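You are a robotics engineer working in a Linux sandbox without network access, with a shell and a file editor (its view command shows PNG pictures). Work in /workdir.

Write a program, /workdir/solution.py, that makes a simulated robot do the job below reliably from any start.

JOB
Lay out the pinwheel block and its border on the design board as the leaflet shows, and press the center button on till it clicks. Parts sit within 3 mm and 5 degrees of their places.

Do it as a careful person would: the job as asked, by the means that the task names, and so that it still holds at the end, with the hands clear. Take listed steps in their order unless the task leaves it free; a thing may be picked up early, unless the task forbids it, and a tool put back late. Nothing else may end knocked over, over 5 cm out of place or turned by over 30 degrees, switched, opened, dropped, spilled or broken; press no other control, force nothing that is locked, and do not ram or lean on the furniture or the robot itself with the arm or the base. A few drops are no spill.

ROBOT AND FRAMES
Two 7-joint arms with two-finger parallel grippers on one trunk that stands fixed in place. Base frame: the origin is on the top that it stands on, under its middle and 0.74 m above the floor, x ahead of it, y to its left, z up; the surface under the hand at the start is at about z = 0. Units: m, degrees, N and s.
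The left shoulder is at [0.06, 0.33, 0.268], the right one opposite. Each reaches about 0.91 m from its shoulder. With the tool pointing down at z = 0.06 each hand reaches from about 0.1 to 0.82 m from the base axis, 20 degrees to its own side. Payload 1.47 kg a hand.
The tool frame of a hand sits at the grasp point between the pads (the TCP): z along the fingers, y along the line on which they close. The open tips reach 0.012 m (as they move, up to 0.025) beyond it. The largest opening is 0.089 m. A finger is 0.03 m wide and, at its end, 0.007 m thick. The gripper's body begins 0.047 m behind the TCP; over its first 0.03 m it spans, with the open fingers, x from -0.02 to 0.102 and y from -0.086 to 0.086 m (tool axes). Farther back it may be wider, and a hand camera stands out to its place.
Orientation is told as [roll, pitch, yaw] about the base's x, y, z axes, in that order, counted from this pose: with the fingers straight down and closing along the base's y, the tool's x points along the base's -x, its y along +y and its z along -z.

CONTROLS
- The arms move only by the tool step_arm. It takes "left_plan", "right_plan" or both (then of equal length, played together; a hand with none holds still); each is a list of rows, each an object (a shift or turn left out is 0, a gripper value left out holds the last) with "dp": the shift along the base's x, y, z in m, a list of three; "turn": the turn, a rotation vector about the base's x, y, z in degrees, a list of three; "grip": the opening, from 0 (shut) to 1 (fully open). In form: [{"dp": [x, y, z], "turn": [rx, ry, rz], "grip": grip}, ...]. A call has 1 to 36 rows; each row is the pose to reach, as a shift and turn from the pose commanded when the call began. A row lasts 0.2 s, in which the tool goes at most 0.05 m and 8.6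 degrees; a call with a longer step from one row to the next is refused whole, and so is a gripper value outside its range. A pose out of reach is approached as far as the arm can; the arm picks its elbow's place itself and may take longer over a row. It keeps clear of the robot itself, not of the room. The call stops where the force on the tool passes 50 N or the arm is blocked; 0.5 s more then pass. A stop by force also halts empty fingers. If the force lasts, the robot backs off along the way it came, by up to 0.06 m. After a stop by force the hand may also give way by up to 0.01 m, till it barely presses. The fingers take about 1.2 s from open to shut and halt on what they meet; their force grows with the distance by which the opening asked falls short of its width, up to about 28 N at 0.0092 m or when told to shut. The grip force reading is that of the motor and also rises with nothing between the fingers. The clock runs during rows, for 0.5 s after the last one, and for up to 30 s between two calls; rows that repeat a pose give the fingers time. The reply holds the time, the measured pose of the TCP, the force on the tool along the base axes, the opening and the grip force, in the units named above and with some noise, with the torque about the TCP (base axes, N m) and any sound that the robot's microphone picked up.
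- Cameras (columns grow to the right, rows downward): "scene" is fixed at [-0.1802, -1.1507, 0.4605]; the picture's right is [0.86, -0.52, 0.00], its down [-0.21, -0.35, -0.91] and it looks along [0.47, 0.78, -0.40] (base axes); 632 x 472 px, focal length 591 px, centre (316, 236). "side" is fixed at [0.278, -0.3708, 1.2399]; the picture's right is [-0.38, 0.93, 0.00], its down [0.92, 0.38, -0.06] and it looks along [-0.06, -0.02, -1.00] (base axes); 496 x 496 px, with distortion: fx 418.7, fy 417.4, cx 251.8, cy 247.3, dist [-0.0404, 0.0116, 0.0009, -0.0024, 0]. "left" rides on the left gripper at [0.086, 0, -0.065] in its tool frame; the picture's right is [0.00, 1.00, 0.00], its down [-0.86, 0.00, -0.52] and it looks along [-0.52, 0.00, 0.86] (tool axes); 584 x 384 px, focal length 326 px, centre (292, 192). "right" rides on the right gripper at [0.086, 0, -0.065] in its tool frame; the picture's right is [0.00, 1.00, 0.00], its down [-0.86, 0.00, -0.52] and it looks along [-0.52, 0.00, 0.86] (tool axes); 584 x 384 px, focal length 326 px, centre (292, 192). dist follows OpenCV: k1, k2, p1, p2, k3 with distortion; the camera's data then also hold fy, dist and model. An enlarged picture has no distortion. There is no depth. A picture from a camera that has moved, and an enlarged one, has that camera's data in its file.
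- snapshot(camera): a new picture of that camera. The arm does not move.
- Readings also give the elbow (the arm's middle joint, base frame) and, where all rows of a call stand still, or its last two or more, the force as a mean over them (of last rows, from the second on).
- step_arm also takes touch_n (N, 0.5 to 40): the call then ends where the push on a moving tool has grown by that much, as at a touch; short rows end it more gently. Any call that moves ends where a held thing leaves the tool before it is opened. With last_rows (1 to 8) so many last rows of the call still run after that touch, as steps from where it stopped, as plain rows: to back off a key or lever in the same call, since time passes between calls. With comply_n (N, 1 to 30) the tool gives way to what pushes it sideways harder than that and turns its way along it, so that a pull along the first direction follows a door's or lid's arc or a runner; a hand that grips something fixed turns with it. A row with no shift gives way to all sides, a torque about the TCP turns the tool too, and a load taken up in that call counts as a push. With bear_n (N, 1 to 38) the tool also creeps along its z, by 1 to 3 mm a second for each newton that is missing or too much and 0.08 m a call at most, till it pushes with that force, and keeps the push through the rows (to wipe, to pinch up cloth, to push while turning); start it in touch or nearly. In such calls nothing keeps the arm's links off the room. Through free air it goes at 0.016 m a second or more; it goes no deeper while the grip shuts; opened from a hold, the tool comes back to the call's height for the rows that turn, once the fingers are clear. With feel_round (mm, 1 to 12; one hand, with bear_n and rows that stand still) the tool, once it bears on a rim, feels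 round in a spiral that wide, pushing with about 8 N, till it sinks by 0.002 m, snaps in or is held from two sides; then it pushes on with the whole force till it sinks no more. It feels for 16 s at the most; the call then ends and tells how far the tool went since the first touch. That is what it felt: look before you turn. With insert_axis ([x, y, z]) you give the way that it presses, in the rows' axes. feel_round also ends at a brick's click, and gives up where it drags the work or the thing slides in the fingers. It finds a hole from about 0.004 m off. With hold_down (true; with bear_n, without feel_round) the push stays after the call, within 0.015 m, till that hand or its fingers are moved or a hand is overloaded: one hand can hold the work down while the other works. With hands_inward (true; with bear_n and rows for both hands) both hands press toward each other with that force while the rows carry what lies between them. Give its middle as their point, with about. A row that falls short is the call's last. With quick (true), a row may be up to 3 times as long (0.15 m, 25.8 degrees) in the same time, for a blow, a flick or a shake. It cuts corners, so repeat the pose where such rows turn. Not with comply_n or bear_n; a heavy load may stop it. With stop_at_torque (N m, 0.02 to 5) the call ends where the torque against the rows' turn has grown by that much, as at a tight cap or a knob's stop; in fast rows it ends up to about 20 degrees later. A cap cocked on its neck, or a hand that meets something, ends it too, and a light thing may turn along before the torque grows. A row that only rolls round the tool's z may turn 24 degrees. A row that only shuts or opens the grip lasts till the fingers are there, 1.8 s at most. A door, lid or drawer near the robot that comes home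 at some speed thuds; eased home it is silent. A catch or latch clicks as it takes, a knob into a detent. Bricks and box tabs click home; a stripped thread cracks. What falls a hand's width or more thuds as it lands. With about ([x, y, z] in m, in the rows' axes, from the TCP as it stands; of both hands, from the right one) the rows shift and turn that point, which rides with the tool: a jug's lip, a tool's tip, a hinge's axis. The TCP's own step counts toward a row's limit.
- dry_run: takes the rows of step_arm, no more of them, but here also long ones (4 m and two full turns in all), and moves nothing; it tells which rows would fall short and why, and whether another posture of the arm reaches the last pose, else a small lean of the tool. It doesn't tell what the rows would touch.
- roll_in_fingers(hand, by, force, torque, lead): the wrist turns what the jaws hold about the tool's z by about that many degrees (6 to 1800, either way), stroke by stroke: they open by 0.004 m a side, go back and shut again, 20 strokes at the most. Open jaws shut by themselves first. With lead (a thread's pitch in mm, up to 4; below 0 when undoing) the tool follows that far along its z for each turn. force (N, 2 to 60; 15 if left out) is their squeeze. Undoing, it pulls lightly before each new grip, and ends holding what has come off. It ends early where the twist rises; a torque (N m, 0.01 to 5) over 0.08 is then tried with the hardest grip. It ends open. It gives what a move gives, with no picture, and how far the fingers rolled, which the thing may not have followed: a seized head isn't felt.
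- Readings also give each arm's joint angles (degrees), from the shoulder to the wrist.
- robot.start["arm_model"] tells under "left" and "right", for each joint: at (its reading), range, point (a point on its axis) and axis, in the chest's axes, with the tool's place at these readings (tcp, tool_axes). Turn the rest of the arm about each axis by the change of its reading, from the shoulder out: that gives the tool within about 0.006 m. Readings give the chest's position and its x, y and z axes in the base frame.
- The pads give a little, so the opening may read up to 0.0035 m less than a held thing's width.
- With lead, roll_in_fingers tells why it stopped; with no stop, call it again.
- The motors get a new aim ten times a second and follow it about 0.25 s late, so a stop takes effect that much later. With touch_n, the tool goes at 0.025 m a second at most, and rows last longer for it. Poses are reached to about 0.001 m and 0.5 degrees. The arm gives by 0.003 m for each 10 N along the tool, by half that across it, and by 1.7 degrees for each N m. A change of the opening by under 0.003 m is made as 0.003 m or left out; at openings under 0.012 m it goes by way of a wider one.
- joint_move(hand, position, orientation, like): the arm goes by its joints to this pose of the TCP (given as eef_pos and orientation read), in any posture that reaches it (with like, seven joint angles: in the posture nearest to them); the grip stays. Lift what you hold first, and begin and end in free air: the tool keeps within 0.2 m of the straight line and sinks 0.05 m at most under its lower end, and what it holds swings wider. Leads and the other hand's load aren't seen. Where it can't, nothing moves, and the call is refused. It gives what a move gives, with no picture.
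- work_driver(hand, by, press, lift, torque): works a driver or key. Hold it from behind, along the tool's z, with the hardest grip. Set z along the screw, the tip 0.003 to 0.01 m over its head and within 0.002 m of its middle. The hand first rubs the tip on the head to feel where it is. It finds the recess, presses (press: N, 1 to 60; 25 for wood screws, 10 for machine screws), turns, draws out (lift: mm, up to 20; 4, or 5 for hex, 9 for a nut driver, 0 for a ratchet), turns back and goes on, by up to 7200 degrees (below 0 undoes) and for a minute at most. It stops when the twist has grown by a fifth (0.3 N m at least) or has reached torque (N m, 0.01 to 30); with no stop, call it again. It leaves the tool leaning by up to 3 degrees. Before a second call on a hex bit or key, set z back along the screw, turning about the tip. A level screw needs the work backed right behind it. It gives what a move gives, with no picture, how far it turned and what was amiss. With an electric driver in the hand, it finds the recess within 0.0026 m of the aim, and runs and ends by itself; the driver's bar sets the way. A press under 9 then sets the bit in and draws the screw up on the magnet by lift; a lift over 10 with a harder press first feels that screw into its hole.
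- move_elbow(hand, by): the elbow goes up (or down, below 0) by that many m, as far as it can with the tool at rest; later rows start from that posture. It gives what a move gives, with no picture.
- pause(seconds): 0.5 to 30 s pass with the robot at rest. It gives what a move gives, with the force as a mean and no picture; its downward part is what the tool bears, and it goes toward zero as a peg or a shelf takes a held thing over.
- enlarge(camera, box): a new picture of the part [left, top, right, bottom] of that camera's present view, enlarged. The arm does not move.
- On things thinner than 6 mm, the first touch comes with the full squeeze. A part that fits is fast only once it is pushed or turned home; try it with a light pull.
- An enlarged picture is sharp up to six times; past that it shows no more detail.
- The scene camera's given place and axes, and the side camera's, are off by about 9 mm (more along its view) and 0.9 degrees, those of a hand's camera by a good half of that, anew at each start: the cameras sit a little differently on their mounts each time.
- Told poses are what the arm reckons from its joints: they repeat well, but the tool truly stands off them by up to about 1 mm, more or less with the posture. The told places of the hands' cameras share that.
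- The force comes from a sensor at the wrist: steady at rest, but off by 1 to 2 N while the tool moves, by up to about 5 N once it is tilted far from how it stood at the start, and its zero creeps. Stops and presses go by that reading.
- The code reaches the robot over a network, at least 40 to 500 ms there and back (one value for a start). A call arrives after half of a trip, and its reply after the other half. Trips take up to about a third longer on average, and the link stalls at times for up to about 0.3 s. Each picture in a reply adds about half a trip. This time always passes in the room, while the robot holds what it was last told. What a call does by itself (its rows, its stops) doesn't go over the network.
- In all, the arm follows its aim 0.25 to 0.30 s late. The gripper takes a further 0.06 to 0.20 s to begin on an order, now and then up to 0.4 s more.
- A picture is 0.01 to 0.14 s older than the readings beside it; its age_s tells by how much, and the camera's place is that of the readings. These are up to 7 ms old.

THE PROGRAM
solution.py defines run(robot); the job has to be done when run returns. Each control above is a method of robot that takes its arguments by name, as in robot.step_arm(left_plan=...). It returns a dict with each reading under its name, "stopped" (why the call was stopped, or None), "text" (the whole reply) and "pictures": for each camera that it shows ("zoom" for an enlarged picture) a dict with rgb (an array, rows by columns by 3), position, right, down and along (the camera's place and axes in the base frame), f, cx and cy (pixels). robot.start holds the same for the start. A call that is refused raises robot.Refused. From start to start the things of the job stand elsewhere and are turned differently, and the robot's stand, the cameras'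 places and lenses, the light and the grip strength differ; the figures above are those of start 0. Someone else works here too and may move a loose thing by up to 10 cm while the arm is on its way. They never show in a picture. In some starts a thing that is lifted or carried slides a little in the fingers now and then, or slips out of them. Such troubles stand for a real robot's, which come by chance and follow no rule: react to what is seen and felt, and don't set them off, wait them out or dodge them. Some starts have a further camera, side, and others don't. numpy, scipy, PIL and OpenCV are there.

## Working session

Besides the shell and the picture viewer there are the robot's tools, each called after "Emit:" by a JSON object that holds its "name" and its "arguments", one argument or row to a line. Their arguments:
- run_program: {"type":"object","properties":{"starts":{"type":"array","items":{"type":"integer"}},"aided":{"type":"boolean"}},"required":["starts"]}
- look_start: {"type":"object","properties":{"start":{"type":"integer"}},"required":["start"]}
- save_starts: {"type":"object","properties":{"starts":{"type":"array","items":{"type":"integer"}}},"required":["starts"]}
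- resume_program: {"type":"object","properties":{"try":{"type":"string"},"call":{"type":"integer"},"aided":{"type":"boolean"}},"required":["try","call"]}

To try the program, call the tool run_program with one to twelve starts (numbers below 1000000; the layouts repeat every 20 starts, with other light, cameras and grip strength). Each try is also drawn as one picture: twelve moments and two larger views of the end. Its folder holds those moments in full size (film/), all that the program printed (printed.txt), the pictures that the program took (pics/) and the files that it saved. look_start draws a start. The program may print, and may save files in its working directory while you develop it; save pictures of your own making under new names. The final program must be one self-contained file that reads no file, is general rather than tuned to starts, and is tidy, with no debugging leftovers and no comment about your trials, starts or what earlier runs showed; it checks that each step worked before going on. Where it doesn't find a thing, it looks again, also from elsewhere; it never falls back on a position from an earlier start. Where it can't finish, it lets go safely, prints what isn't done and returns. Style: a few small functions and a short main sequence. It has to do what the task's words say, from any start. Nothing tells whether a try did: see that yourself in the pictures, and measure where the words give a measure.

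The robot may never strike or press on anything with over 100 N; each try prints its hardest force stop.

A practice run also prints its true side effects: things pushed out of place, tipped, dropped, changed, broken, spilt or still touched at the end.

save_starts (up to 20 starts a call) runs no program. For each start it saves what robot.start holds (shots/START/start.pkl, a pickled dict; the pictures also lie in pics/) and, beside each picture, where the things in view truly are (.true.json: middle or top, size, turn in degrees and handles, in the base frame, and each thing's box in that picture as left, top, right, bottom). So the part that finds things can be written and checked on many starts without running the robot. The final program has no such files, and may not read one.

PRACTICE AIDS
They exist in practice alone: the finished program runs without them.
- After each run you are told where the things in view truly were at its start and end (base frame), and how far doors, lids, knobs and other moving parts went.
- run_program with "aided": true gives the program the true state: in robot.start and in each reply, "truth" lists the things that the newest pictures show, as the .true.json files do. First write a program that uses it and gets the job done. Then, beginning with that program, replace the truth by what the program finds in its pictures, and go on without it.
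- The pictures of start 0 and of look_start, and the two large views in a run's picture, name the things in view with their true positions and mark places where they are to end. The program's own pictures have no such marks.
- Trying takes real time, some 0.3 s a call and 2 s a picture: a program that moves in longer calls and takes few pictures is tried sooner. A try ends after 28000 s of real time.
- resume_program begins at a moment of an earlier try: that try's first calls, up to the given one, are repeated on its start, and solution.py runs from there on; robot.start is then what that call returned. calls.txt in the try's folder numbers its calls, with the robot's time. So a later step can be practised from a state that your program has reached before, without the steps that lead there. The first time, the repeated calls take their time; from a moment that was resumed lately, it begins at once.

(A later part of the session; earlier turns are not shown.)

```bash
cd /workdir && cat src/c_motion.py
```

```text
# ---------------------------------------------------------------- room for the arms

SHOULDERS = {"left": np.array([0.06, 0.33]), "right": np.array([0.06, -0.33])}
SHOULDER_HEIGHT, FINGER_TIP, WRIST, WRIST_OFFSET, FULL_OPENING = 0.268, 0.0245, 0.247, 0.076, 0.089
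POSTS = [(0.06, 0.33, 0.058), (0.06, -0.33, 0.058), (-0.03, 0.0, 0.065)]       # arm bases and mast
HAND_BALLS = np.array([(0, 0, -0.005, 0.025), (0, 0.043, 0.05, 0.025), (0, -0.043, 0.05, 0.025),
                       (0, 0.022, 0.105, 0.035), (0, -0.022, 0.105, 0.035), (0.028, 0, 0.105, 0.03),
                       (-0.09, 0, 0.08, 0.03), (0, 0, 0.17, 0.045), (0, 0, 0.24, 0.05)])
HIGH, TOO_HARD = 0.39, 30


def polar(hand, pose):
    """Radius and bearing from the shoulder, height, twist of the wrist and lean of a hand's pose."""
    x, y = np.moveaxis(pose[..., :2, 3] - SHOULDERS[hand], -1, 0)
    bearing = np.arctan2(y, x)
    twist = (yaw_of(pose) - bearing) % (2 * np.pi)
    return np.stack([np.hypot(x, y), bearing, pose[..., 2, 3], twist, -np.arcsin(pose[..., 2, 0])], -1)


def from_polar(hand, state):
    radius, bearing, z, twist, lean = np.moveaxis(state, -1, 0)
    x, y = SHOULDERS[hand]
    return frame(x + radius * np.cos(bearing), y + radius * np.sin(bearing), z, bearing + twist, lean)


def through(states, count):
    """States along straight legs between the given ones (the last axis but one), count a leg."""
    legs = np.linspace(states[..., :-1, :], states[..., 1:, :], count, axis=-2)
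    return legs.reshape(states.shape[:-2] + (-1, 5))


def rows_needed(states):
    """How many rows each step between neighbouring states takes."""
    radius, bearing, z, twist, lean = np.moveaxis(np.diff(states, axis=-2), -1, 0)
    shift = norm([radius, bearing * states[..., 1:, 0], z], axis=0)
    return np.maximum(shift / 0.04, np.hypot(bearing + twist, lean) / (7.5 * DEG))


def effort(hand, start, end):
    """The length of a move, on the scale of Room.strain."""
    return 0.025 * rows_needed(np.stack(np.broadcast_arrays(polar(hand, start), polar(hand, end)), -2))[..., 0]


class Room:
    """Where the hands may go: clear of the leaflet and the robot, and low only over the job's things."""

    def __init__(self):
        self.leaflet, self.sides, self.depth = None, (-1.0, 1.0), 1.0
        self.failures = {hand: [] for hand in SHOULDERS}

    def card(self):
        corners = on_card([0, CARD_WIDTH, CARD_WIDTH, 0], [0, 0, CARD_LENGTH, CARD_LENGTH])
        return carry(self.leaflet, corners)

    def take_in(self, spots):
        """Makes the low ground reach a little beyond these x, y."""
        self.sides = (spots[:, 1].min() - 0.11, spots[:, 1].max() + 0.11)
        self.depth = max(self.leaflet[0, 3] + 0.19, spots[:, 0].max() + 0.06)

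    def distance(self, points):
        x, y, z = np.moveaxis(points, -1, 0)
        gaps = [np.maximum(np.hypot(x - px, y - py) - radius, z - 0.3) for px, py, radius in POSTS]
        gaps += [self.depth - x, np.maximum(np.minimum(y - self.sides[0], self.sides[1] - y), z - 0.31)]
        if self.leaflet is not None:
            x, y, z = np.moveaxis((points - self.leaflet[:3, 3]) @ self.leaflet[:3, :3], -1, 0)
            face = np.maximum(z * np.cos(CARD_SLOPE) - x * np.sin(CARD_SLOPE), z - CARD_LENGTH * np.sin(CARD_SLOPE))
            side = abs(y) - CARD_WIDTH / 2
            gaps.append(np.where(np.minimum(face, side) > 0, np.hypot(face, side), np.maximum(face, side)))
        return np.min(gaps, axis=0)

    def strain(self, hand, poses, load=()):
        """How awkward these poses are for the arm: 0 if easy, over TOO_HARD if not to be tried."""
        balls = np.vstack([HAND_BALLS] + [(*corner, -0.01) for corner in load])
        centres = carry(poses, balls[:, :3])
        wrist = poses[..., :3, 3] + WRIST * poses[..., :3, 2] - (*SHOULDERS[hand], SHOULDER_HEIGHT)
        radius = norm(wrist[..., :2], axis=-1)
        joint = poses[..., :3, 3] + WRIST * poses[..., :3, 2] - WRIST_OFFSET * wrist * (1, 1, 0) / radius[..., None]
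        gap = np.minimum((self.distance(centres) - balls[:, 3]).min(-1), self.distance(joint) - 0.06)
        folded = np.hypot(radius - WRIST_OFFSET, wrist[..., 2])
        twist, lean = np.moveaxis(polar(hand, poses)[..., 3:], -1, 0)
        other = norm(poses[..., :2, 3] - SHOULDERS[hand] * (1, -1), axis=-1)
        excess = [(0.27 - other) / 0.02, (radius - 0.45) / 0.2, (0.03 - gap) / 0.005, (0.16 - folded) / 0.006, (folded - 0.6) / 0.007,
                  (abs(twist - np.pi) - 140 * DEG) / (4 * DEG), lean / (12 * DEG), -lean / (9 * DEG)]
        again = sum(alike(poses, pose) for pose in self.failures[hand])
        return (np.clip(excess, 0, None) ** 2).sum(0) + 12 * again

    def route(self, hand, start, end, load=()):
        """Poses, one a row, along the easiest of many ways between two poses."""
        a, b = polar(hand, start), polar(hand, end)
        chance = np.random.default_rng(0)
        vias = a + (b - a) * np.sort(chance.uniform(-0.2, 1.2, (400, 2, 5)).clip(0, 1), axis=1)
        vias[..., :2] += chance.normal(0, (0.09, 0.2), (400, 2, 2))
        vias[0] = np.linspace(a, b, 4)[1:3]
        ways = through(np.concatenate([np.tile(a, (400, 1, 1)), vias, np.tile(b, (400, 1, 1))], axis=1), 20)
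        strain = self.strain(hand, from_polar(hand, ways), load)
        rows = rows_needed(ways)
        best = ((rows * (1 + strain[:, 1:])).sum(1) + strain.max(1)).argmin()
        if strain[best].max() > max(TOO_HARD, *strain[best, [0, -1]]) + 5:
            raise Trouble("there is no clear way for the arm")
        done = np.r_[0, rows[best].cumsum()]
        marks = np.linspace(0, done[-1], int(done[-1]) + 2)[1:]
        return from_polar(hand, np.stack([np.interp(marks, done, values) for values in ways[best].T], -1))


# ---------------------------------------------------------------- moving and looking

class Arms:
    """The robot's controls in terms of poses; one hand works while the other is parked."""

    def __init__(self, robot, room):
        self.robot, self.room, self.reply, self.hand = robot, room, robot.start, "left"
        self.robot = Spy(robot)  #DEV
        self.aims = {hand: self.measured(hand) for hand in SHOULDERS}
        self.cameras = {hand: Camera() for hand in SHOULDERS}
        self.clicked = False        # whether the button has been heard to snap on

    def measured(self, hand):
        pose = frame(*self.reply[hand + "_eef_pos"])
        pose[:3, :3] = Rotation.from_euler("xyz", self.reply[hand + "_orientation"], degrees=True).as_matrix()
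        return pose

    @property
    def pose(self):
        return self.measured(self.hand)

    @property
    def opening(self):
        return self.reply[self.hand + "_gripper_width"]

    def call(self, control, **arguments):
        """Works one of the robot's controls and keeps its readings."""
        self.reply = getattr(self.robot, control)(**arguments)
        self.clicked |= "snap" in str(self.reply.get("heard"))

    def rows(self, poses, **extra):
        """Rows to these poses from the present aim, their turns counted on past half a turn."""
        rows, last = [], np.zeros(3)
        for pose in poses:
            shift, turn = np.split(step_between(self.aims[self.hand], pose), 2)
            if norm(turn - last) > np.pi:
                turn -= 2 * np.pi * turn / norm(turn)
            last = turn
            rows.append({"dp": shift.tolist(), "turn": (turn / DEG).tolist(), **extra})
        return {self.hand + "_plan": rows}

    def follow(self, poses, opening=None, stride=0.045, **options):
        """Goes through the poses; returns why the arm stopped early, or None."""
        extra = {} if opening is None else {"grip": opening / FULL_OPENING}
        way = [self.aims[self.hand]]
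        for pose in poses:
            way += line(way[-1], pose, stride)
        for chunk in np.array_split(np.array(way[1:] + way[-1:]), len(way) // 22 + 1):
            self.call("step_arm", **self.rows(chunk, **extra), **options)
            miss = step_between(chunk[-1], self.pose)
            if self.reply["stopped"]:
                self.aims[self.hand] = self.pose
                if "left the tool" in self.reply["stopped"]:
                    raise Trouble("the part slipped out of the fingers")
                return self.reply["stopped"]
            self.aims[self.hand] = nudged(chunk[-1], 0.25 * miss) if norm(miss[:3]) < 0.002 else chunk[-1]
        return None

    def trouble(self, what, pose):
        """The trouble to raise when a pose did not work; later plans keep away from that pose."""
        self.room.failures[self.hand].append(pose)
        self.aims[self.hand] = self.pose
        return Trouble(what)

    def go(self, poses, opening=None):
        """Goes through the poses in free air and makes sure that the hand got there."""
        stopped = self.follow(poses, opening)
        miss = step_between(poses[-1], self.pose)
        if stopped or norm(miss[:3]) > 0.006 or norm(miss[3:]) > 4 * DEG:
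            log('  short', miss * 1e3, self.reply['text'][-200:], {k: v for k, v in self.reply.items() if ' hand' in k})  #DEV
            raise self.trouble(stopped or "the arm fell short of its aim", poses[-1])

    def shift(self, end, opening=None):
        self.go([end], opening)

    def travel(self, end, opening=None, load=()):
        self.go([*self.room.route(self.hand, self.aims[self.hand], end, load)[:-1], end], opening)
        log('  J', self.hand, polar(self.hand, self.pose) / (1, DEG, 1, DEG, DEG), [int(j) for j in self.reply[self.hand + '_joint angles']], self.reply[self.hand + '_elbow'])  #DEV

    def feel(self, end, force=3, stride=0.004):
        """Goes slowly toward the pose; True if the hand touched something on the way."""
        return bool(self.follow([end], stride=stride, touch_n=force))

    def grip(self, opening):
        """Opens or shuts the fingers; if they are stopped, they finish a little higher up."""
        self.call("step_arm", **{self.hand + "_plan": [{"grip": opening / FULL_OPENING}]})
        if self.reply["stopped"]:
            self.aims[self.hand] = self.pose
            self.follow([raised(self.pose, 0.001)] * 5, opening)

    def rise(self, height):
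        if self.pose[2, 3] < height - 0.005:
            self.shift(raised(self.aims[self.hand], height - self.pose[2, 3]))

    def swing(self, bearing, twist):
        """Rises and swings round to that bearing by the joints, which sets the elbow upright."""
        radius, start, z, start_twist, _ = polar(self.hand, self.pose)
        if z < HIGH - 0.03:
            self.travel(from_polar(self.hand, np.array([np.clip(radius, 0.32, 0.45), start, HIGH, start_twist, 0])))
        twist = np.clip(twist, 40 * DEG, 320 * DEG)
        end = from_polar(self.hand, np.array([0.37, bearing, HIGH, twist, 0]))
        side = -np.sign(SHOULDERS[self.hand][1])
        like = [side * bearing / DEG, -19, 0, 108, 0, 91, side * (180 - twist / DEG)]
        try:
            self.call("joint_move", hand=self.hand, position=end[:3, 3].tolist(),
                      orientation=[0, 0, yaw_of(end) / DEG], like=like)
            self.aims[self.hand] = self.pose
            log('  swing', self.hand, self.reply['stopped'], step_between(end, self.pose) * 1e3, [int(j) for j in self.reply[self.hand + '_joint angles']], self.reply['time_s'])  #DEV
        except self.robot.Refused:
            log('  swing refused')  #DEV
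            self.travel(end)

    def park(self):
        self.swing(np.sign(SHOULDERS[self.hand][1]) * 80 * DEG, polar(self.hand, self.pose)[3])

    def get_ready(self):
        """Raises both hands and parks the left one."""
        for self.hand in ("right", "left"):
            self.rise(HIGH)
        self.park()
        self.hand = "right"

    def hands(self):
        """Both hands, the working one first."""
        return sorted(SHOULDERS, key=lambda hand: hand != self.hand)

    def use(self, hand, pose, afresh=False):
        """Makes this hand the working one, with its arm in a good posture to go to the pose."""
        if hand != self.hand:
            self.park()
            self.hand, afresh = hand, True
        _, bearing, _, twist, _ = polar(hand, pose)
        if afresh or abs(self.reply[hand + "_joint angles"][2]) > 70:
            self.swing(np.clip(bearing, -55 * DEG, 55 * DEG), twist)

    def reach_for(self, spot):
        """Changes to the other hand if that x, y is far from the working one."""
        self.use(min(self.hands(), key=lambda hand: max(norm(spot - SHOULDERS[hand]), 0.6)), frame(*spot, yaw=np.pi))

    def settle(self):
        self.call("pause", seconds=0.5)

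    def look(self):
        self.settle()
        picture = self.robot.snapshot(camera=self.hand)["pictures"][self.hand]
        note_picture(self)  #DEV
        return View(picture, self.cameras[self.hand], self.pose, self.opening)
```

```bash
cd /workdir && cat src/d_job.py
```

```text
# ---------------------------------------------------------------- what lies where

SWEEP = [(0.36, 0.55, 180), (0.38, 0.42, 90), (0.38, 0.08, 90), (0.34, 0.12, 180), (0.36, 0.0, 10)]
SWEEP_HEIGHT, LOOK_HEIGHT, CARRY_HEIGHT = 0.38, 0.08, 0.045
SURE = 0.7                  # the fit from which a part counts as found


def lies_flat(part):
    return part.pose[2, 3] < 0.0035 and part.pose[2, 2] > np.cos(5 * DEG)


class Table:
    """What is known of the things on the table, and the looks that find it out."""

    def __init__(self, arms):
        self.arms, self.room = arms, arms.room
        self.board = None           # its pose
        self.stale = True           # whether the whole table has to be looked at
        self.loose = []             # the parts that are still to be laid
        self.laid = set()           # kind and number of each place that is filled
        self.surveys = 0

    def places(self, kind):
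        """The places of that kind that are still empty, by their number."""
        return {n: self.board @ place for n, place in enumerate(SHAPES[kind].places) if (kind, n) not in self.laid}

    def due(self):
        """The kind that the leaflet has next, or None when all is laid."""
        return next((kind for kind in SHAPES if self.missing(kind) > 0), None)

    def missing(self, kind):
        return len(SHAPES[kind].places) - sum(laid == kind for laid, _ in self.laid)

    def unseen(self, kind):
        return self.missing(kind) - sum(part.kind == kind for part in self.loose)

    def laid_parts(self):
        return [Part(kind, self.board @ SHAPES[kind].places[n], 1) for kind, n in self.laid]

    def knobs(self):
        return [solids(part.kind, part.pose)[-1] for part in self.laid_parts()]

    def ridges(self, part):
        """Points along the upper edges of the board and of all parts but this one."""
        others = [other for other in self.loose + self.laid_parts() if other is not part]
        edges = [(self.board, BOARD)] + [(other.pose, SHAPES[other.kind]) for other in others]
        return np.vstack([carry(pose, shape.edges[:, [0, 1, 4]]) for pose, shape in edges]
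                         + [solids(other.kind, other.pose)[-1] for other in others])

    def covers(self, parts=()):
        return [self.room.card()] + [solid for part in parts for solid in solids(part.kind, part.pose)]

    def sweep(self, ahead):
        """Pictures of the whole table from high up, with both hands."""
        arms, views = self.arms, []
        for hand in arms.hands():
            side = np.sign(SHOULDERS[hand][1])
            poses = [frame(x + ahead, y * side, SWEEP_HEIGHT, yaw * side * DEG) for x, y, yaw in SWEEP]
            arms.use(hand, poses[0], afresh=True)
            for pose in poses:
                arms.travel(pose, 0)
                views.append(arms.look())
                views[-1].camera.note_grey(views[-1].picture["rgb"])
        return views

    def look_around(self, spot, height, count, backs=(-0.01, 0.025)):
        """Pictures of that x, y by the working hand, each from another side and from one of these distances."""
        arms, views = self.arms, []
        back, yaw, lean = grid(backs, np.arange(0, 360, 15) * DEG, np.array([0, -12, -24]) * DEG)
        poses = frame(*spot, height, yaw) @ frame(-back + height * np.tan(lean), lean=lean)
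        cost = self.room.strain(arms.hand, poses)
        for _ in range(count):
            arms.travel(poses[(cost + effort(arms.hand, arms.pose, poses)).argmin()], 0)
            views.append(arms.look())
            cost += 3 * np.clip(0.7 + np.cos(yaw - yaw_of(arms.pose)), 0, None) + 8 * alike(poses, arms.pose)
        return views

    def look_at_board(self, board, height, count):
        return self.look_around(board[:2, 3], height, count, backs=(0.02, 0.07))

    def survey(self):
        """Finds the board, the leaflet and the parts."""
        self.stale, self.surveys = True, self.surveys + 1
        views = self.sweep((-0.04, 0.0, 0.07)[self.surveys % 3])
        board = find_board(views)
        if self.laid:
            self.board = nearest_twin(BOARD, board, self.board)
            self.arms.reach_for(board[:2, 3])
            self.note_board(self.look_at_board(board, 0.16, 2), reach=0.012)
        else:
            self.board = self.fit_cameras(views, board)
        self.room.leaflet = find_leaflet(views, self.board)
        self.note_loose(views)
        self.room.take_in(np.array([self.board[:2, 3]] + [part.pose[:2, 3] for part in self.loose]))
        self.stale = False
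        if self.surveys > 1 and self.due() and self.unseen(self.due()) > 0:
            self.look_over(self.due(), self.board[:2, 3], 0.22)
        log('survey', self.board[:2, 3] * 1e3, yaw_of(self.board) / DEG, self.room.leaflet[:2, 3], len(self.loose), sorted(p.fit for p in self.loose)[:3], len(self.laid))  #DEV

    def fit_cameras(self, views, board):
        """Fits the cameras' mounts on the empty board, seen from high up and close by; returns its pose."""
        board, close = calibrate(views, board, 1), []
        hands = [hand for hand in self.arms.hands() if norm(board[:2, 3] - SHOULDERS[hand]) < 0.8]
        self.room.leaflet = find_leaflet(views, board)
        self.room.take_in(carry(board, at_height(BOARD.corners * 1.5, 0)))
        for hand in hands:
            self.arms.use(hand, board)
            close += self.look_at_board(board, 0.12, 3)
        return calibrate(views + close, board, len(hands))

    def note_board(self, views, others=(), reach=0.005):
        """Measures the board in each view, and shifts the views to agree with the last."""
        laid = laid_shape([Part(kind, SHAPES[kind].places[n], 1) for kind, n in self.laid if kind != "button"])
        covers, also = self.covers([*self.laid_parts(), *others]), [(laid, self.covers(others) + self.knobs())]
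        fits = [(view, *refine([view], BOARD, self.board, reach, covers=covers, also=also)) for view in views]
        for view, board, fit in fits: log('  board', step_between(self.board, board)[:2] * 1e3, step_between(self.board, board)[5] / DEG, fit)  #DEV
        seen = [(view, board) for view, board, fit in fits if fit > 0.42]
        if not seen:
            self.stale = True
            raise Trouble("the board is no longer where it was")
        self.board = seen[-1][1]
        for view, board in seen:
            view.told = self.board @ inv(board) @ view.told

    def sits(self, views, kind, number):
        """Whether the view that shows it best has a part of that kind sitting in that place."""
        place = self.board @ SHAPES[kind].places[number]
        knobs = [solids(part.kind, part.pose)[-1] for part in self.laid_parts() if apart(part.pose, place) > 0.01]
        offset, clear = max((offset_from(view, kind, place, knobs) for view in views), key=lambda seen: seen[1])
        log(' sits', kind, number, offset * 1e3, clear)  #DEV
        return offset < 0.0026 and clear > 0.5

    def amiss(self):
        """Goes over all laid parts; returns kind and number of one that does not sit in its place."""
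        self.arms.reach_for(self.board[:2, 3])
        views = self.look_at_board(self.board, 0.16, 3)
        self.note_board(views)
        for kind, number in sorted(self.laid):
            if not self.sits(views, kind, number):
                close = self.look_around((self.board @ SHAPES[kind].places[number])[:2, 3], 0.12, 2)
                self.note_board(close)
                if not self.sits(close, kind, number):
                    return kind, number
        return None

    def note_loose(self, views, fallen=()):
        """Brings the list of loose parts up to date with these views."""
        kinds, covers = [kind for kind in SHAPES if self.missing(kind)], self.covers()
        seen = [part for view in views for kind in kinds for part in find_parts(view, kind, self.board, covers)]
        for part in self.loose:
            outline = carry(part.pose, at_height(SHAPES[part.kind].corners, PART_TOP))[:, None]
            if not any(view.reaches(outline).all() and view.sample(view.free(covers), outline).all() for view in views):
                seen.append(part._replace(fit=SURE))
        self.loose = []
        for part in sorted([*seen, *fallen], key=lambda part: -part.fit):
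            alone = all(apart(part.pose, other.pose) > 0.025 for other in self.loose)
            if part.fit >= SURE and alone and self.unseen(part.kind) > 0:
                self.loose.append(part)

    def is_new(self, part):
        """Whether this can be a part, and one that is not known yet."""
        return (part.pose[2, 3] > -0.002 and all(apart(part.pose, other.pose) > 0.02 for other in self.loose)
                and all(norm((part.pose - other.pose)[:3, 3]) > 0.008 for other in self.laid_parts()))

    def look_over(self, kind, spot, height):
        """Looks for a part round that x, y, on the table and on other things; True if it is found."""
        self.arms.reach_for(spot)
        views = self.look_around(spot, height, 3)
        if off_board(self.board, spot) < 0.03:
            self.note_board(views)
        fallen = find_fallen(views, kind, spot, self.covers() + self.knobs())
        self.note_loose(views, [part for part in fallen if self.is_new(part)])
        return self.unseen(kind) <= 0 or not all(map(lies_flat, self.loose))

    def search(self, kind, spot):
        """Looks for a part round that x, y from close by and from higher up; else the whole table is next."""
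        self.loose = [part for part in self.loose if lies_flat(part) and norm(part.pose[:2, 3] - spot) > 0.02]
        self.stale = not any(self.look_over(kind, spot, height) for height in (0.12, 0.24))

    def bare_poses(self, kind):
        """Poses in which the part would lie on the table, clear of everything."""
        low, high = self.room.sides
        spots = np.column_stack(grid(np.arange(0.15, 0.6, 0.03), np.arange(low + 0.11, high - 0.11, 0.03)))
        gaps = [off_board(self.board, spots) - 0.1 * self.stale, self.room.distance(at_height(spots, 0))]
        for part in self.loose:
            outline = carry(part.pose, beside_edges(SHAPES[part.kind].edges, 0.004, 0))
            gaps.append(norm(spots[:, None] - outline[:, :2], axis=-1).min(1))
        gap = np.min(gaps, axis=0)
        spots = spots[gap >= min(gap.max(), norm(SHAPES[kind].corners, axis=1).max() + 0.02)]
        return (frame(*spots.T)[:, None] @ frame(yaw=np.arange(0, 360, 15) * DEG)).reshape(-1, 4, 4)
```

```bash
cd /workdir && cat src/e_work.py src/z_dev.py
```

```text
# ---------------------------------------------------------------- choosing what to do

Plan = namedtuple("Plan", "cost part hand grip number goal")        # no goal: by way of the table
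DETOUR = 8
TRIES = np.vstack([np.zeros((2, 2)), circle(0.0009, 4), circle(0.0018, 6)])
PATIENCE = 30               # steps that may pass without a further part being laid


def grips(kind):
    """The hand's poses, in the part's frame, that hold it by its knob, or the button by its rim."""
    yaw, lean = grid(np.arange(0, 360, 15) * DEG, np.array([0, 8, -8, 15, -15, 21, -21, -26]) * DEG)
    lowest = 0.004 if kind == "button" else PART_TOP + 0.003
    return frame(0, 0, lowest + 0.011 * abs(np.sin(lean)), yaw, lean) @ frame(z=FINGER_TIP)


def grip_width(kind):
    return 2 * (BUTTON_RADIUS if kind == "button" else KNOB_RADIUS)


def work_strain(room, hand, poses):
    """The strain of coming down to these poses of the hand."""
    return np.maximum(room.strain(hand, poses), room.strain(hand, raised(poses, LOOK_HEIGHT)))


def crowding(table, part, poses):
    """How far other things stand in the way of the open fingers in these poses, on the scale of strain."""
    x, y, z = np.moveaxis(carry(inv(poses), table.ridges(part)), -1, 0)
    up = z + FINGER_TIP
    depth = np.min([0.016 - abs(x), grip_width(part.kind) / 2 + 0.017 + up / 2 - abs(y), up + 0.001], axis=0)
    return depth.max(-1).clip(0) / 0.0003


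def best_plan(table, part, number, place):
    """The easiest way to bring the part to that place: at once, or with a new grip on the way."""
    arms, held, goals = table.arms, grips(part.kind), twins(SHAPES[part.kind], place)
    take, put = part.pose @ held, goals[:, None] @ held
    crowded = crowding(table, part, take)
    putting = {hand: work_strain(arms.room, hand, put) for hand in SHOULDERS}
    onward = DETOUR + min(strain.min() for strain in putting.values())
    plans = []
    for hand in SHOULDERS:
        taking = crowded + work_strain(arms.room, hand, take) + effort(hand, arms.measured(hand), take)
        taking += 0.5 * (hand != arms.hand)
        plans.append(Plan(taking.min() + onward, part, hand, held[taking.argmin()], number, None))
        if lies_flat(part):
            cost = taking + putting[hand] + effort(hand, take, put)
            twin, grip = np.unravel_index(cost.argmin(), cost.shape)
            plans.append(Plan(cost.min(), part, hand, held[grip], number, goals[twin]))
    return min(plans, key=lambda plan: plan.cost)


def choose(table, kind):
    """The plan for the next part of that kind, such that the rest stay easy to lay too."""
    plans = [[best_plan(table, part, *place) for place in table.places(kind).items()]
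             for part in table.loose if part.kind == kind]
    pairs = zip(*linear_sum_assignment([[plan.cost for plan in row] for row in plans]))
    return min((plans[row][column] for row, column in pairs), key=lambda plan: (lies_flat(plan.part), plan.cost))


def resting_pose(table, kind, held):
    """A bare place on the table for the held part, from which it is easy to take it on to the board."""
    arms, poses, options = table.arms, table.bare_poses(kind), grips(kind)
    put = poses @ inv(held)
    cost = work_strain(arms.room, arms.hand, put) + 2 * effort(arms.hand, arms.pose, put)
    onward = []
    for hand in SHOULDERS:
        for place in table.places(kind).values():
            strain = work_strain(arms.room, hand, place @ options)
            onward.append(strain.min() + work_strain(arms.room, hand, poses @ options[strain.argmin()]))
    return poses[(cost + np.min(onward, axis=0)).argmin()]


# ---------------------------------------------------------------- the job

class Job:
    """The steps that lay the parts; after any trouble the next step takes up from how things are."""

    def __init__(self, robot):
        self.arms = Arms(robot, Room())
        self.table = Table(self.arms)
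        self.held = None            # the part in the fingers, in the hand's frame
        self.shown = None           # its pose in the camera's frame
        self.doubt = None           # a part that may not be where it is thought to be
        self.checked = False        # whether the whole board was gone over since the last part was laid

    def take(self, plan):
        """Grips and lifts the part."""
        arms, part, kind = self.arms, plan.part, plan.part.kind
        arms.use(plan.hand, part.pose @ plan.grip)
        arms.travel(raised(level(part.pose) @ plan.grip, LOOK_HEIGHT), grip_width(kind) + 0.016)
        self.doubt = part
        if lies_flat(part):
            part = self.find_again(part)
        target = part.pose @ plan.grip
        arms.shift(part.pose @ frame(z=0.018) @ plan.grip)
        if arms.feel(target) and arms.pose[2, 3] > target[2, 3] + (0.003 if lies_flat(part) else 0.007):
            raise arms.trouble("the fingers met something over the " + kind, target)
        arms.grip(0)
        if not self.holds(kind):
            raise arms.trouble("the fingers missed the " + kind, target)
        pose = part.pose
        if lies_flat(part):
            view = arms.look()
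            pose, fit = refine([view], SHAPES[kind], pose, 0.004)
            self.shown = inv(view.pose) @ pose
            log(' held', step_between(part.pose, pose)[:2] * 1e3, step_between(part.pose, pose)[5] / DEG, fit, (inv(arms.pose) @ pose)[:3, 3] * 1e3, arms.opening * 1e3, true_in_hand(arms, kind))  #DEV
            if fit < 0.5:
                raise arms.trouble("the " + kind + " is not in the fingers as meant", target)
        self.table.loose = [other for other in self.table.loose if other is not part]
        self.held, self.doubt = Part(kind, inv(arms.pose) @ pose, 1), None
        self.lift()

    def find_again(self, part):
        """The part as a look from just above shows it."""
        self.table.note_loose([self.arms.look()])
        for seen in self.table.loose:
            if seen.kind == part.kind and within(SHAPES[part.kind], seen.pose, part.pose, 0.012, 12 * DEG):
                self.table.loose = [other for other in self.table.loose if other is not seen]
                self.table.loose.append(seen._replace(pose=nearest_twin(SHAPES[part.kind], seen.pose, part.pose)))
                log(' look', step_between(part.pose, seen.pose)[:2] * 1e3, seen.fit)  #DEV
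                return self.table.loose[-1]
        raise Trouble("the " + part.kind + " is no longer where it was")

    def holds(self, kind):
        squeeze = self.arms.reply[self.arms.hand + "_grasp_force"]
        return abs(self.arms.opening - grip_width(kind)) < 0.004 and squeeze > 5

    def carrying(self, pose):
        """The hand's pose that holds the part level at carrying height over that pose."""
        return frame(*pose[:2, 3], CARRY_HEIGHT, yaw_of(pose)) @ inv(self.held.pose)

    def lift(self):
        pose = self.arms.pose @ self.held.pose
        if pose[2, 2] < np.cos(3 * DEG):
            self.arms.shift(raised(self.arms.pose, 0.025))
        self.arms.shift(self.carrying(pose))

    def carry_to(self, pose):
        outline = carry(self.held.pose, at_height(SHAPES[self.held.kind].corners, 0))
        self.arms.travel(self.carrying(pose), load=outline)

    def sight(self, place):
        """Measures the held part and the board in one picture; returns the hand's pose that seats it."""
        view, kind = self.arms.look(), self.held.kind
        gripped = view.pose @ self.shown
        pose, fit = refine([view], SHAPES[kind], gripped, 0.003)
        free, free_fit = refine([view], SHAPES[kind], gripped, 0.005, height=0.005)
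        sunk = free[2, 3] < pose[2, 3] - 0.002 and free_fit > fit + 0.2
        log(' sight', (inv(view.hand) @ (pose - gripped))[:2, 3] * 1e3, step_between(gripped, pose)[5] / DEG, fit, (free - pose)[2, 3] * 1e3, free_fit, true_in_hand(self.arms, kind))  #DEV
        if fit < 0.5 or sunk or apart(pose, gripped) > 0.0015 or not self.holds(kind):
            raise Trouble("the " + kind + " slid in the fingers")
        self.held = Part(kind, inv(view.hand) @ pose, fit)
        self.table.note_board([view], [Part(kind, pose, fit)])
        return self.table.board @ place @ inv(self.held.pose)

    def sink(self, target):
        """Feels down toward the target for as long as the part gives way; returns the height left."""
        arms, left = self.arms, 0.012
        while left > 0.001:
            arms.feel(raised(target, -0.003))
            arms.settle()
            before, left = left, arms.pose[2, 3] - target[2, 3]
            log(' sink', step_between(target, arms.pose)[:3] * 1e3, arms.reply[arms.hand + '_force'][2])  #DEV
            if before - left < 0.0005:
                break
        return left

    def seat(self, place):
        """Sets the held part into its place, given in the board's frame, trying round about if it catches."""
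        arms, kind = self.arms, self.held.kind
        for offset in TRIES:
            target = frame(*offset) @ self.sight(place)
            arms.shift(raised(target, 0.011))
            if self.sink(target) < (0.0035 if kind == "button" else 0.0015) or arms.clicked:
                return
            self.lift()
        self.table.stale = True
        raise arms.trouble("the " + kind + " does not go into its place", target)

    def press(self):
        """Pushes the button home with the tips of the shut fingers."""
        arms = self.arms
        poses = self.table.board @ frame(z=HUB_TOP + BUTTON_TOP + FINGER_TIP, yaw=np.arange(0, 360, 15) * DEG)
        top = poses[(work_strain(arms.room, arms.hand, poses) + effort(arms.hand, arms.pose, poses)).argmin()]
        arms.travel(raised(top, 0.04), 0)
        for force in (15, 28, 40):
            if not arms.clicked:
                arms.feel(raised(top, -0.016), force, stride=0.002)
                arms.settle()
                log(' press', force, step_between(top, arms.pose)[:3] * 1e3, arms.reply[arms.hand + '_force'], arms.clicked)  #DEV
                arms.shift(raised(top, 0.01))
        if not arms.clicked:
            self.checked = False
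            raise Trouble("the button did not click")

    def let_go(self):
        """Opens the fingers a little and rises clear of the parts."""
        arms = self.arms
        if self.held:
            self.held, self.doubt = None, Part(self.held.kind, arms.pose @ self.held.pose, 0)
        if arms.pose[2, 3] < 0.1:
            arms.grip(min(arms.opening + 0.009, 0.05))
            arms.rise(0.12)

    def put_aside(self):
        """Lays the held part on the table, to be gripped anew."""
        arms, (kind, held, _) = self.arms, self.held
        arms.grip(0)
        if not self.holds(kind):
            return self.let_go()
        self.lift()
        goal = resting_pose(self.table, kind, held)
        self.carry_to(goal)
        arms.feel(raised(goal @ inv(held), -0.004))
        log(' aside', goal[:2, 3], (arms.pose @ held)[2, 3] * 1e3)  #DEV
        if (arms.pose @ held)[2, 3] > 0.016:
            raise arms.trouble("something is in the way on the table", arms.pose)
        self.let_go()
        self.table.loose.append(Part(kind, goal, 1))
        self.doubt = None

    def lay(self, kind):
        """Takes one part of that kind to its place and checks that it sits there."""
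        table, plan = self.table, choose(self.table, kind)
        log(kind, plan.number, plan.hand, plan.cost, plan.part.pose[:3, 3], *[polar(plan.hand, p @ plan.grip)[[0, 1, 3, 4]] / (1, DEG, DEG, DEG) for p in (plan.part.pose, plan.goal) if p is not None], self.arms.reply['time_s'])  #DEV
        self.take(plan)
        if plan.goal is None:
            return self.put_aside()
        self.carry_to(plan.goal)
        dev_drop(self, plan.goal)  #DEV
        self.seat(inv(table.board) @ plan.goal)
        self.let_go()
        self.checked, view = False, self.arms.look()
        table.note_board([view], [self.doubt])
        if not table.sits([view], kind, plan.number):
            raise Trouble("the " + kind + " does not sit in its place")
        table.laid.add((kind, plan.number))
        self.doubt = None

    def look_for(self, part):
        self.let_go()
        self.table.search(part.kind, part.pose[:2, 3])
        self.doubt = None

    def go_over(self):
        """Makes sure that all that was laid sits in its place."""
        amiss = self.table.amiss()
        self.checked = amiss is None
        if amiss:
            self.table.laid.remove(amiss)
            self.doubt = Part(amiss[0], self.table.places(amiss[0])[amiss[1]], 0)

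    def step(self):
        """Does what is needed next."""
        table, kind = self.table, self.table.due()
        if self.held:
            self.put_aside()
        elif table.stale:
            self.let_go()
            table.survey()
        elif self.doubt:
            self.look_for(self.doubt)
        elif kind in ("button", None) and not self.checked:
            self.go_over()
        elif kind is None:
            self.press()
        elif table.unseen(kind) == table.missing(kind):
            table.survey()
        else:
            self.lay(kind)

    def set_down(self):
        """Lowers what is still held till it touches, and lets go."""
        if self.held:
            self.arms.feel(raised(self.arms.pose, -CARRY_HEIGHT))
        self.let_go()

    def attempt(self, action):
        try:
            action()
        except (Trouble, self.arms.robot.Refused) as trouble:
            print("Trouble:", trouble)
            log('TROUBLE', trouble)  #DEV

    def report(self):
        table = self.table
        left = [f"{table.missing(kind)} x {kind} not laid" for kind in SHAPES if table.missing(kind)]
        left += [] if self.arms.clicked else ["the button has not clicked"]
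        return "Not done: " + ", ".join(left) if left else "Done: all parts sit in their places and the button clicked."


def run(robot):
    job, most, idle = Job(robot), 0, 0
    job.attempt(job.arms.get_ready)
    while not job.arms.clicked and idle < PATIENCE:
        job.attempt(job.step)
        most, idle = (most + 1, 0) if len(job.table.laid) > most else (most, idle + 1)
    job.attempt(job.set_down)
    if job.arms.clicked:
        job.table.laid.add(("button", 0))
        job.attempt(job.go_over)
    job.attempt(job.arms.park)
    log('END', job.report(), job.arms.reply['time_s'])  #DEV
    print(job.report())


PICS = [0]
DROPS = __DROPS__


def log(*items):
    def f(v):
        if isinstance(v, (np.ndarray, list, tuple)):
            return '[' + ' '.join(f(x) for x in v) + ']'
        if isinstance(v, (float, np.floating)):
            return ('%.2f' if abs(v) < 1 else '%.1f') % v if abs(v) < 100 else '%.0f' % v
        return str(v)
    with open('dev.txt', 'a') as out:
        out.write('%3d ' % (PICS[0] - 1) + ' '.join(f(v) for v in items) + '\n')


class Spy:
    def __init__(self, robot):
        self.inner, self.last = robot, {}

    def __getattr__(self, name):
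        return getattr(self.inner, name)

    def step_arm(self, **k):
        r = self.inner.step_arm(**k)
        e = {k: v for k, v in r.items() if not k.startswith(('left', 'right', 'chest', 'pic', 'text', 'time', 'truth', 'stopped', 'head', 'stops so'))}
        if r['stopped'] and 'touch' not in r['stopped']:
            log('  STOP', r['stopped'])
        if e:
            log('  EXTRA', e)
        return r

    def snapshot(self, **k):
        self.last = self.inner.snapshot(**k)
        return self.last


def note_picture(arms):
    import json
    PICS[0] += 1
    open('open.txt', 'a').write('%.4f\n' % arms.opening)
    open('truth.txt', 'a').write(json.dumps(arms.robot.last.get('truth')) + '\n')


def true_in_hand(arms, kind):
    things = arms.robot.last.get('truth') or []
    things = things.get('things', []) if isinstance(things, dict) else things
    things = [t for t in things if kind.split()[0] in t['name'] and kind.split()[-1] in t['name']]
    if not things:
        return None
    t = min(things, key=lambda t: norm(np.array(t['centre'][:2]) - arms.pose[:2, 3]))
    return [*(carry(inv(arms.pose), np.array([t['centre']]))[0] * 1e3), (t['yaw'] - yaw_of(arms.pose) / DEG) % 360, np.array(t['size']) * 1e3]


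def dev_drop(job, goal):
    import time
    rng = np.random.default_rng(int(job.arms.reply['time_s'] * 1e3))
    if rng.random() < DROPS:
        job.arms.shift(frame(*rng.normal(0, 0.025, 2)) @ job.arms.aims[job.arms.hand])
        log('DEV DROP')
        job.arms.grip(0.04)
        raise Trouble('dev drop')
```

```bash
cd /workdir && ls runs | tail -12; grep -n -B14 -A50 -m1 "fell short" runs/027_start39/dev.txt | cut -c1-330
```

```text
024_start26
024_start29
024_start31
025_start23
026_start23
027_start32
027_start33
027_start34
027_start37
027_start38
027_start39
027_start46
39- 20   J left [0.37 8.2 0.12 81.8 0.20] [20 -10 -28 146 -7 43 -92] [0.06 0.36 0.56]
40- 21   fallen [422 360 0.00] 0.92 0.96 0.93 [424 360 0.28] 0.62
41- 21   fallen [350 309 0.00] 0.90 0.96 0.98 [350 311 0.26] 1.4
42- 21 red triangle 2 left 0.29 [0.42 0.36 -0.00] [0.37 4.7 99.5 0.00] [0.36 -54.2 196 -0.00] 150
43- 21   J left [0.37 4.7 0.12 99.4 -0.10] [19 -10 -24 147 -6 42 -75] [0.06 0.35 0.56]
44- 22  look [-0.11 0.02] 1.0
45- 23  held [0.08 0.65] -0.03 1.0 [0.65 -0.38 -36.7] 14.4 None
46- 23   J left [0.36 -54.3 0.08 196 0.10] [43 -5 11 150 2 34 14] [0.07 0.31 0.57]
47- 24  sight [-2.2 2.2] 0.29 0.81 -4.0 1.0 None
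48- 24 TROUBLE the red triangle slid in the fingers
49- 24   short [-34.1 55.0 -0.70 0.00 0.00 84.1] _elbow: [0.048, -0.2821, 0.562]
50-left joints allow a turn about the tool's z of: [50.0, -310.0]
51-chest position: [-0.0001, -0.0001, 0.268]
52-chest axes: [[1.0, 0.0, 0.0], [0.0, 1.0, 0.0], [0.0, 0.0, 1.0]] {'left hand out of reach, approached as far as the arm can': 'row 11 (row 11: the arm is stretched; short by 0.026 m and 2.0 degrees)'}
53: 24 TROUBLE the arm fell short of its aim
54- 24   short [-24.6 62.5 -0.80 0.63 -2.4 -6.7] elbow: [0.048, -0.2821, 0.562]
55-left joints allow a turn about the tool's z of: [110.0, -240.0]
56-chest position: [-0.0001, -0.0001, 0.268]
57-chest axes: [[1.0, 0.0, 0.0], [0.0, 1.0, 0.0], [0.0, 0.0, 1.0]] {'left hand out of reach, approached as far as the arm can': 'row 16 (row 16: the arm is stretched; short by 0.027 m and 0.0 degrees)'}
58- 24 TROUBLE the arm fell short of its aim
59- 24   short [-23.8 62.2 0.10 -0.49 -1.7 -39.8] _elbow: [0.048, -0.2821, 0.562]
60-left joints allow a turn about the tool's z of: [310.0, -50.0]
61-chest position: [-0.0001, -0.0001, 0.268]
62-chest axes: [[1.0, 0.0, 0.0], [0.0, 1.0, 0.0], [0.0, 0.0, 1.0]] {'left hand out of reach, approached as far as the arm can': 'row 15 (row 15: the arm is stretched; short by 0.027 m and 1.0 degrees)'}
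63- 24 TROUBLE the arm fell short of its aim
64- 24   short [-24.5 63.9 -0.10 -2.2 1.1 124] elbow: [0.048, -0.2821, 0.562]
65-left joints allow a turn about the tool's z of: [260.0, -100.0]
66-chest position: [-0.0001, -0.0001, 0.268]
67-chest axes: [[1.0, 0.0, 0.0], [0.0, 1.0, 0.0], [0.0, 0.0, 1.0]] {'left hand out of reach, approached as far as the arm can': 'row 9 (row 9: the arm is stretched; short by 0.031 m and 3.0 degrees)'}
68- 24 TROUBLE the arm fell short of its aim
69- 24   short [-23.8 63.8 0.40 2.7 -4.5 38.7] elbow: [0.048, -0.2821, 0.562]
70-left joints allow a turn about the tool's z of: [180.0, -180.0]
71-chest position: [-0.0001, -0.0001, 0.268]
72-chest axes: [[1.0, 0.0, 0.0], [0.0, 1.0, 0.0], [0.0, 0.0, 1.0]] {'left hand out of reach, approached as far as the arm can': 'row 18 (row 18: the arm is stretched; short by 0.031 m and 1.0 degrees)'}
73- 24 TROUBLE the arm fell short of its aim
74- 24   short [-23.2 63.5 -0.30 4.3 -2.4 56.2] _elbow: [0.048, -0.2821, 0.562]
75-left joints allow a turn about the tool's z of: [70.0, -280.0]
76-chest position: [-0.0001, -0.0001, 0.268]
77-chest axes: [[1.0, 0.0, 0.0], [0.0, 1.0, 0.0], [0.0, 0.0, 1.0]] {'left hand out of reach, approached as far as the arm can': 'row 9 (row 9: the arm is stretched; short by 0.029 m and 1.0 degrees)'}
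78- 24 TROUBLE the arm fell short of its aim
79- 24   short [-23.5 63.8 -0.10 0.61 -2.4 -20.6] elbow: [0.048, -0.2821, 0.562]
80-left joints allow a turn about the tool's z of: [200.0, -150.0]
81-chest position: [-0.0001, -0.0001, 0.268]
82-chest axes: [[1.0, 0.0, 0.0], [0.0, 1.0, 0.0], [0.0, 0.0, 1.0]] {'left hand out of reach, approached as far as the arm can': 'row 11 (row 11: the arm is stretched; short by 0.028 m and 0.0 degrees)'}
83- 24 TROUBLE the arm fell short of its aim
84- 24   short [-23.0 63.4 0.10 1.2 -1.2 -6.7] _elbow: [0.048, -0.2821, 0.562]
85-left joints allow a turn about the tool's z of: [280.0, -80.0]
86-chest position: [-0.0001, -0.0001, 0.268]
87-chest axes: [[1.0, 0.0, 0.0], [0.0, 1.0, 0.0], [0.0, 0.0, 1.0]] {'left hand out of reach, approached as far as the arm can': 'row 17 (row 17: the arm is stretched; short by 0.028 m and 0.0 degrees)'}
88- 24 TROUBLE the arm fell short of its aim
89- 24   short [-17.4 65.7 -0.50 -3.7 -1.3 -220] _elbow: [0.048, -0.2821, 0.562]
90-left joints allow a turn about the tool's z of: [310.0, -40.0]
91-chest position: [-0.0001, -0.0001, 0.268]
92-chest axes: [[1.0, 0.0, 0.0], [0.0, 1.0, 0.0], [0.0, 0.0, 1.0]] {'left hand out of reach, approached as far as the arm can': 'row 6 (row 6: the arm is stretched; short by 0.03 m and 5.0 degrees)'}
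93- 24 TROUBLE the arm fell short of its aim
94- 24   short [-21.8 63.7 -0.30 0.36 1.7 107] _elbow: [0.048, -0.2821, 0.562]
95-left joints allow a turn about the tool's z of: [50.0, -300.0]
96-chest position: [-0.0001, -0.0001, 0.268]
97-chest axes: [[1.0, 0.0, 0.0], [0.0, 1.0, 0.0], [0.0, 0.0, 1.0]] {'left hand out of reach, approached as far as the arm can': 'row 19 (row 19: the arm is stretched; short by 0.028 m and 2.0 degrees)'}
98- 24 TROUBLE the arm fell short of its aim
99- 24   short [-29.7 58.9 0.50 2.0 -3.3 -69.5] elbow: [0.048, -0.2821, 0.562]
100-left joints allow a turn about the tool's z of: [110.0, -240.0]
101-chest position: [-0.0001, -0.0001, 0.268]
102-chest axes: [[1.0, 0.0, 0.0], [0.0, 1.0, 0.0], [0.0, 0.0, 1.0]] {'left hand out of reach, approached as far as the arm can': 'row 11 (row 11: the arm is stretched; short by 0.028 m and 2.0 degrees)'}
103- 24 TROUBLE the arm fell short of its aim
```

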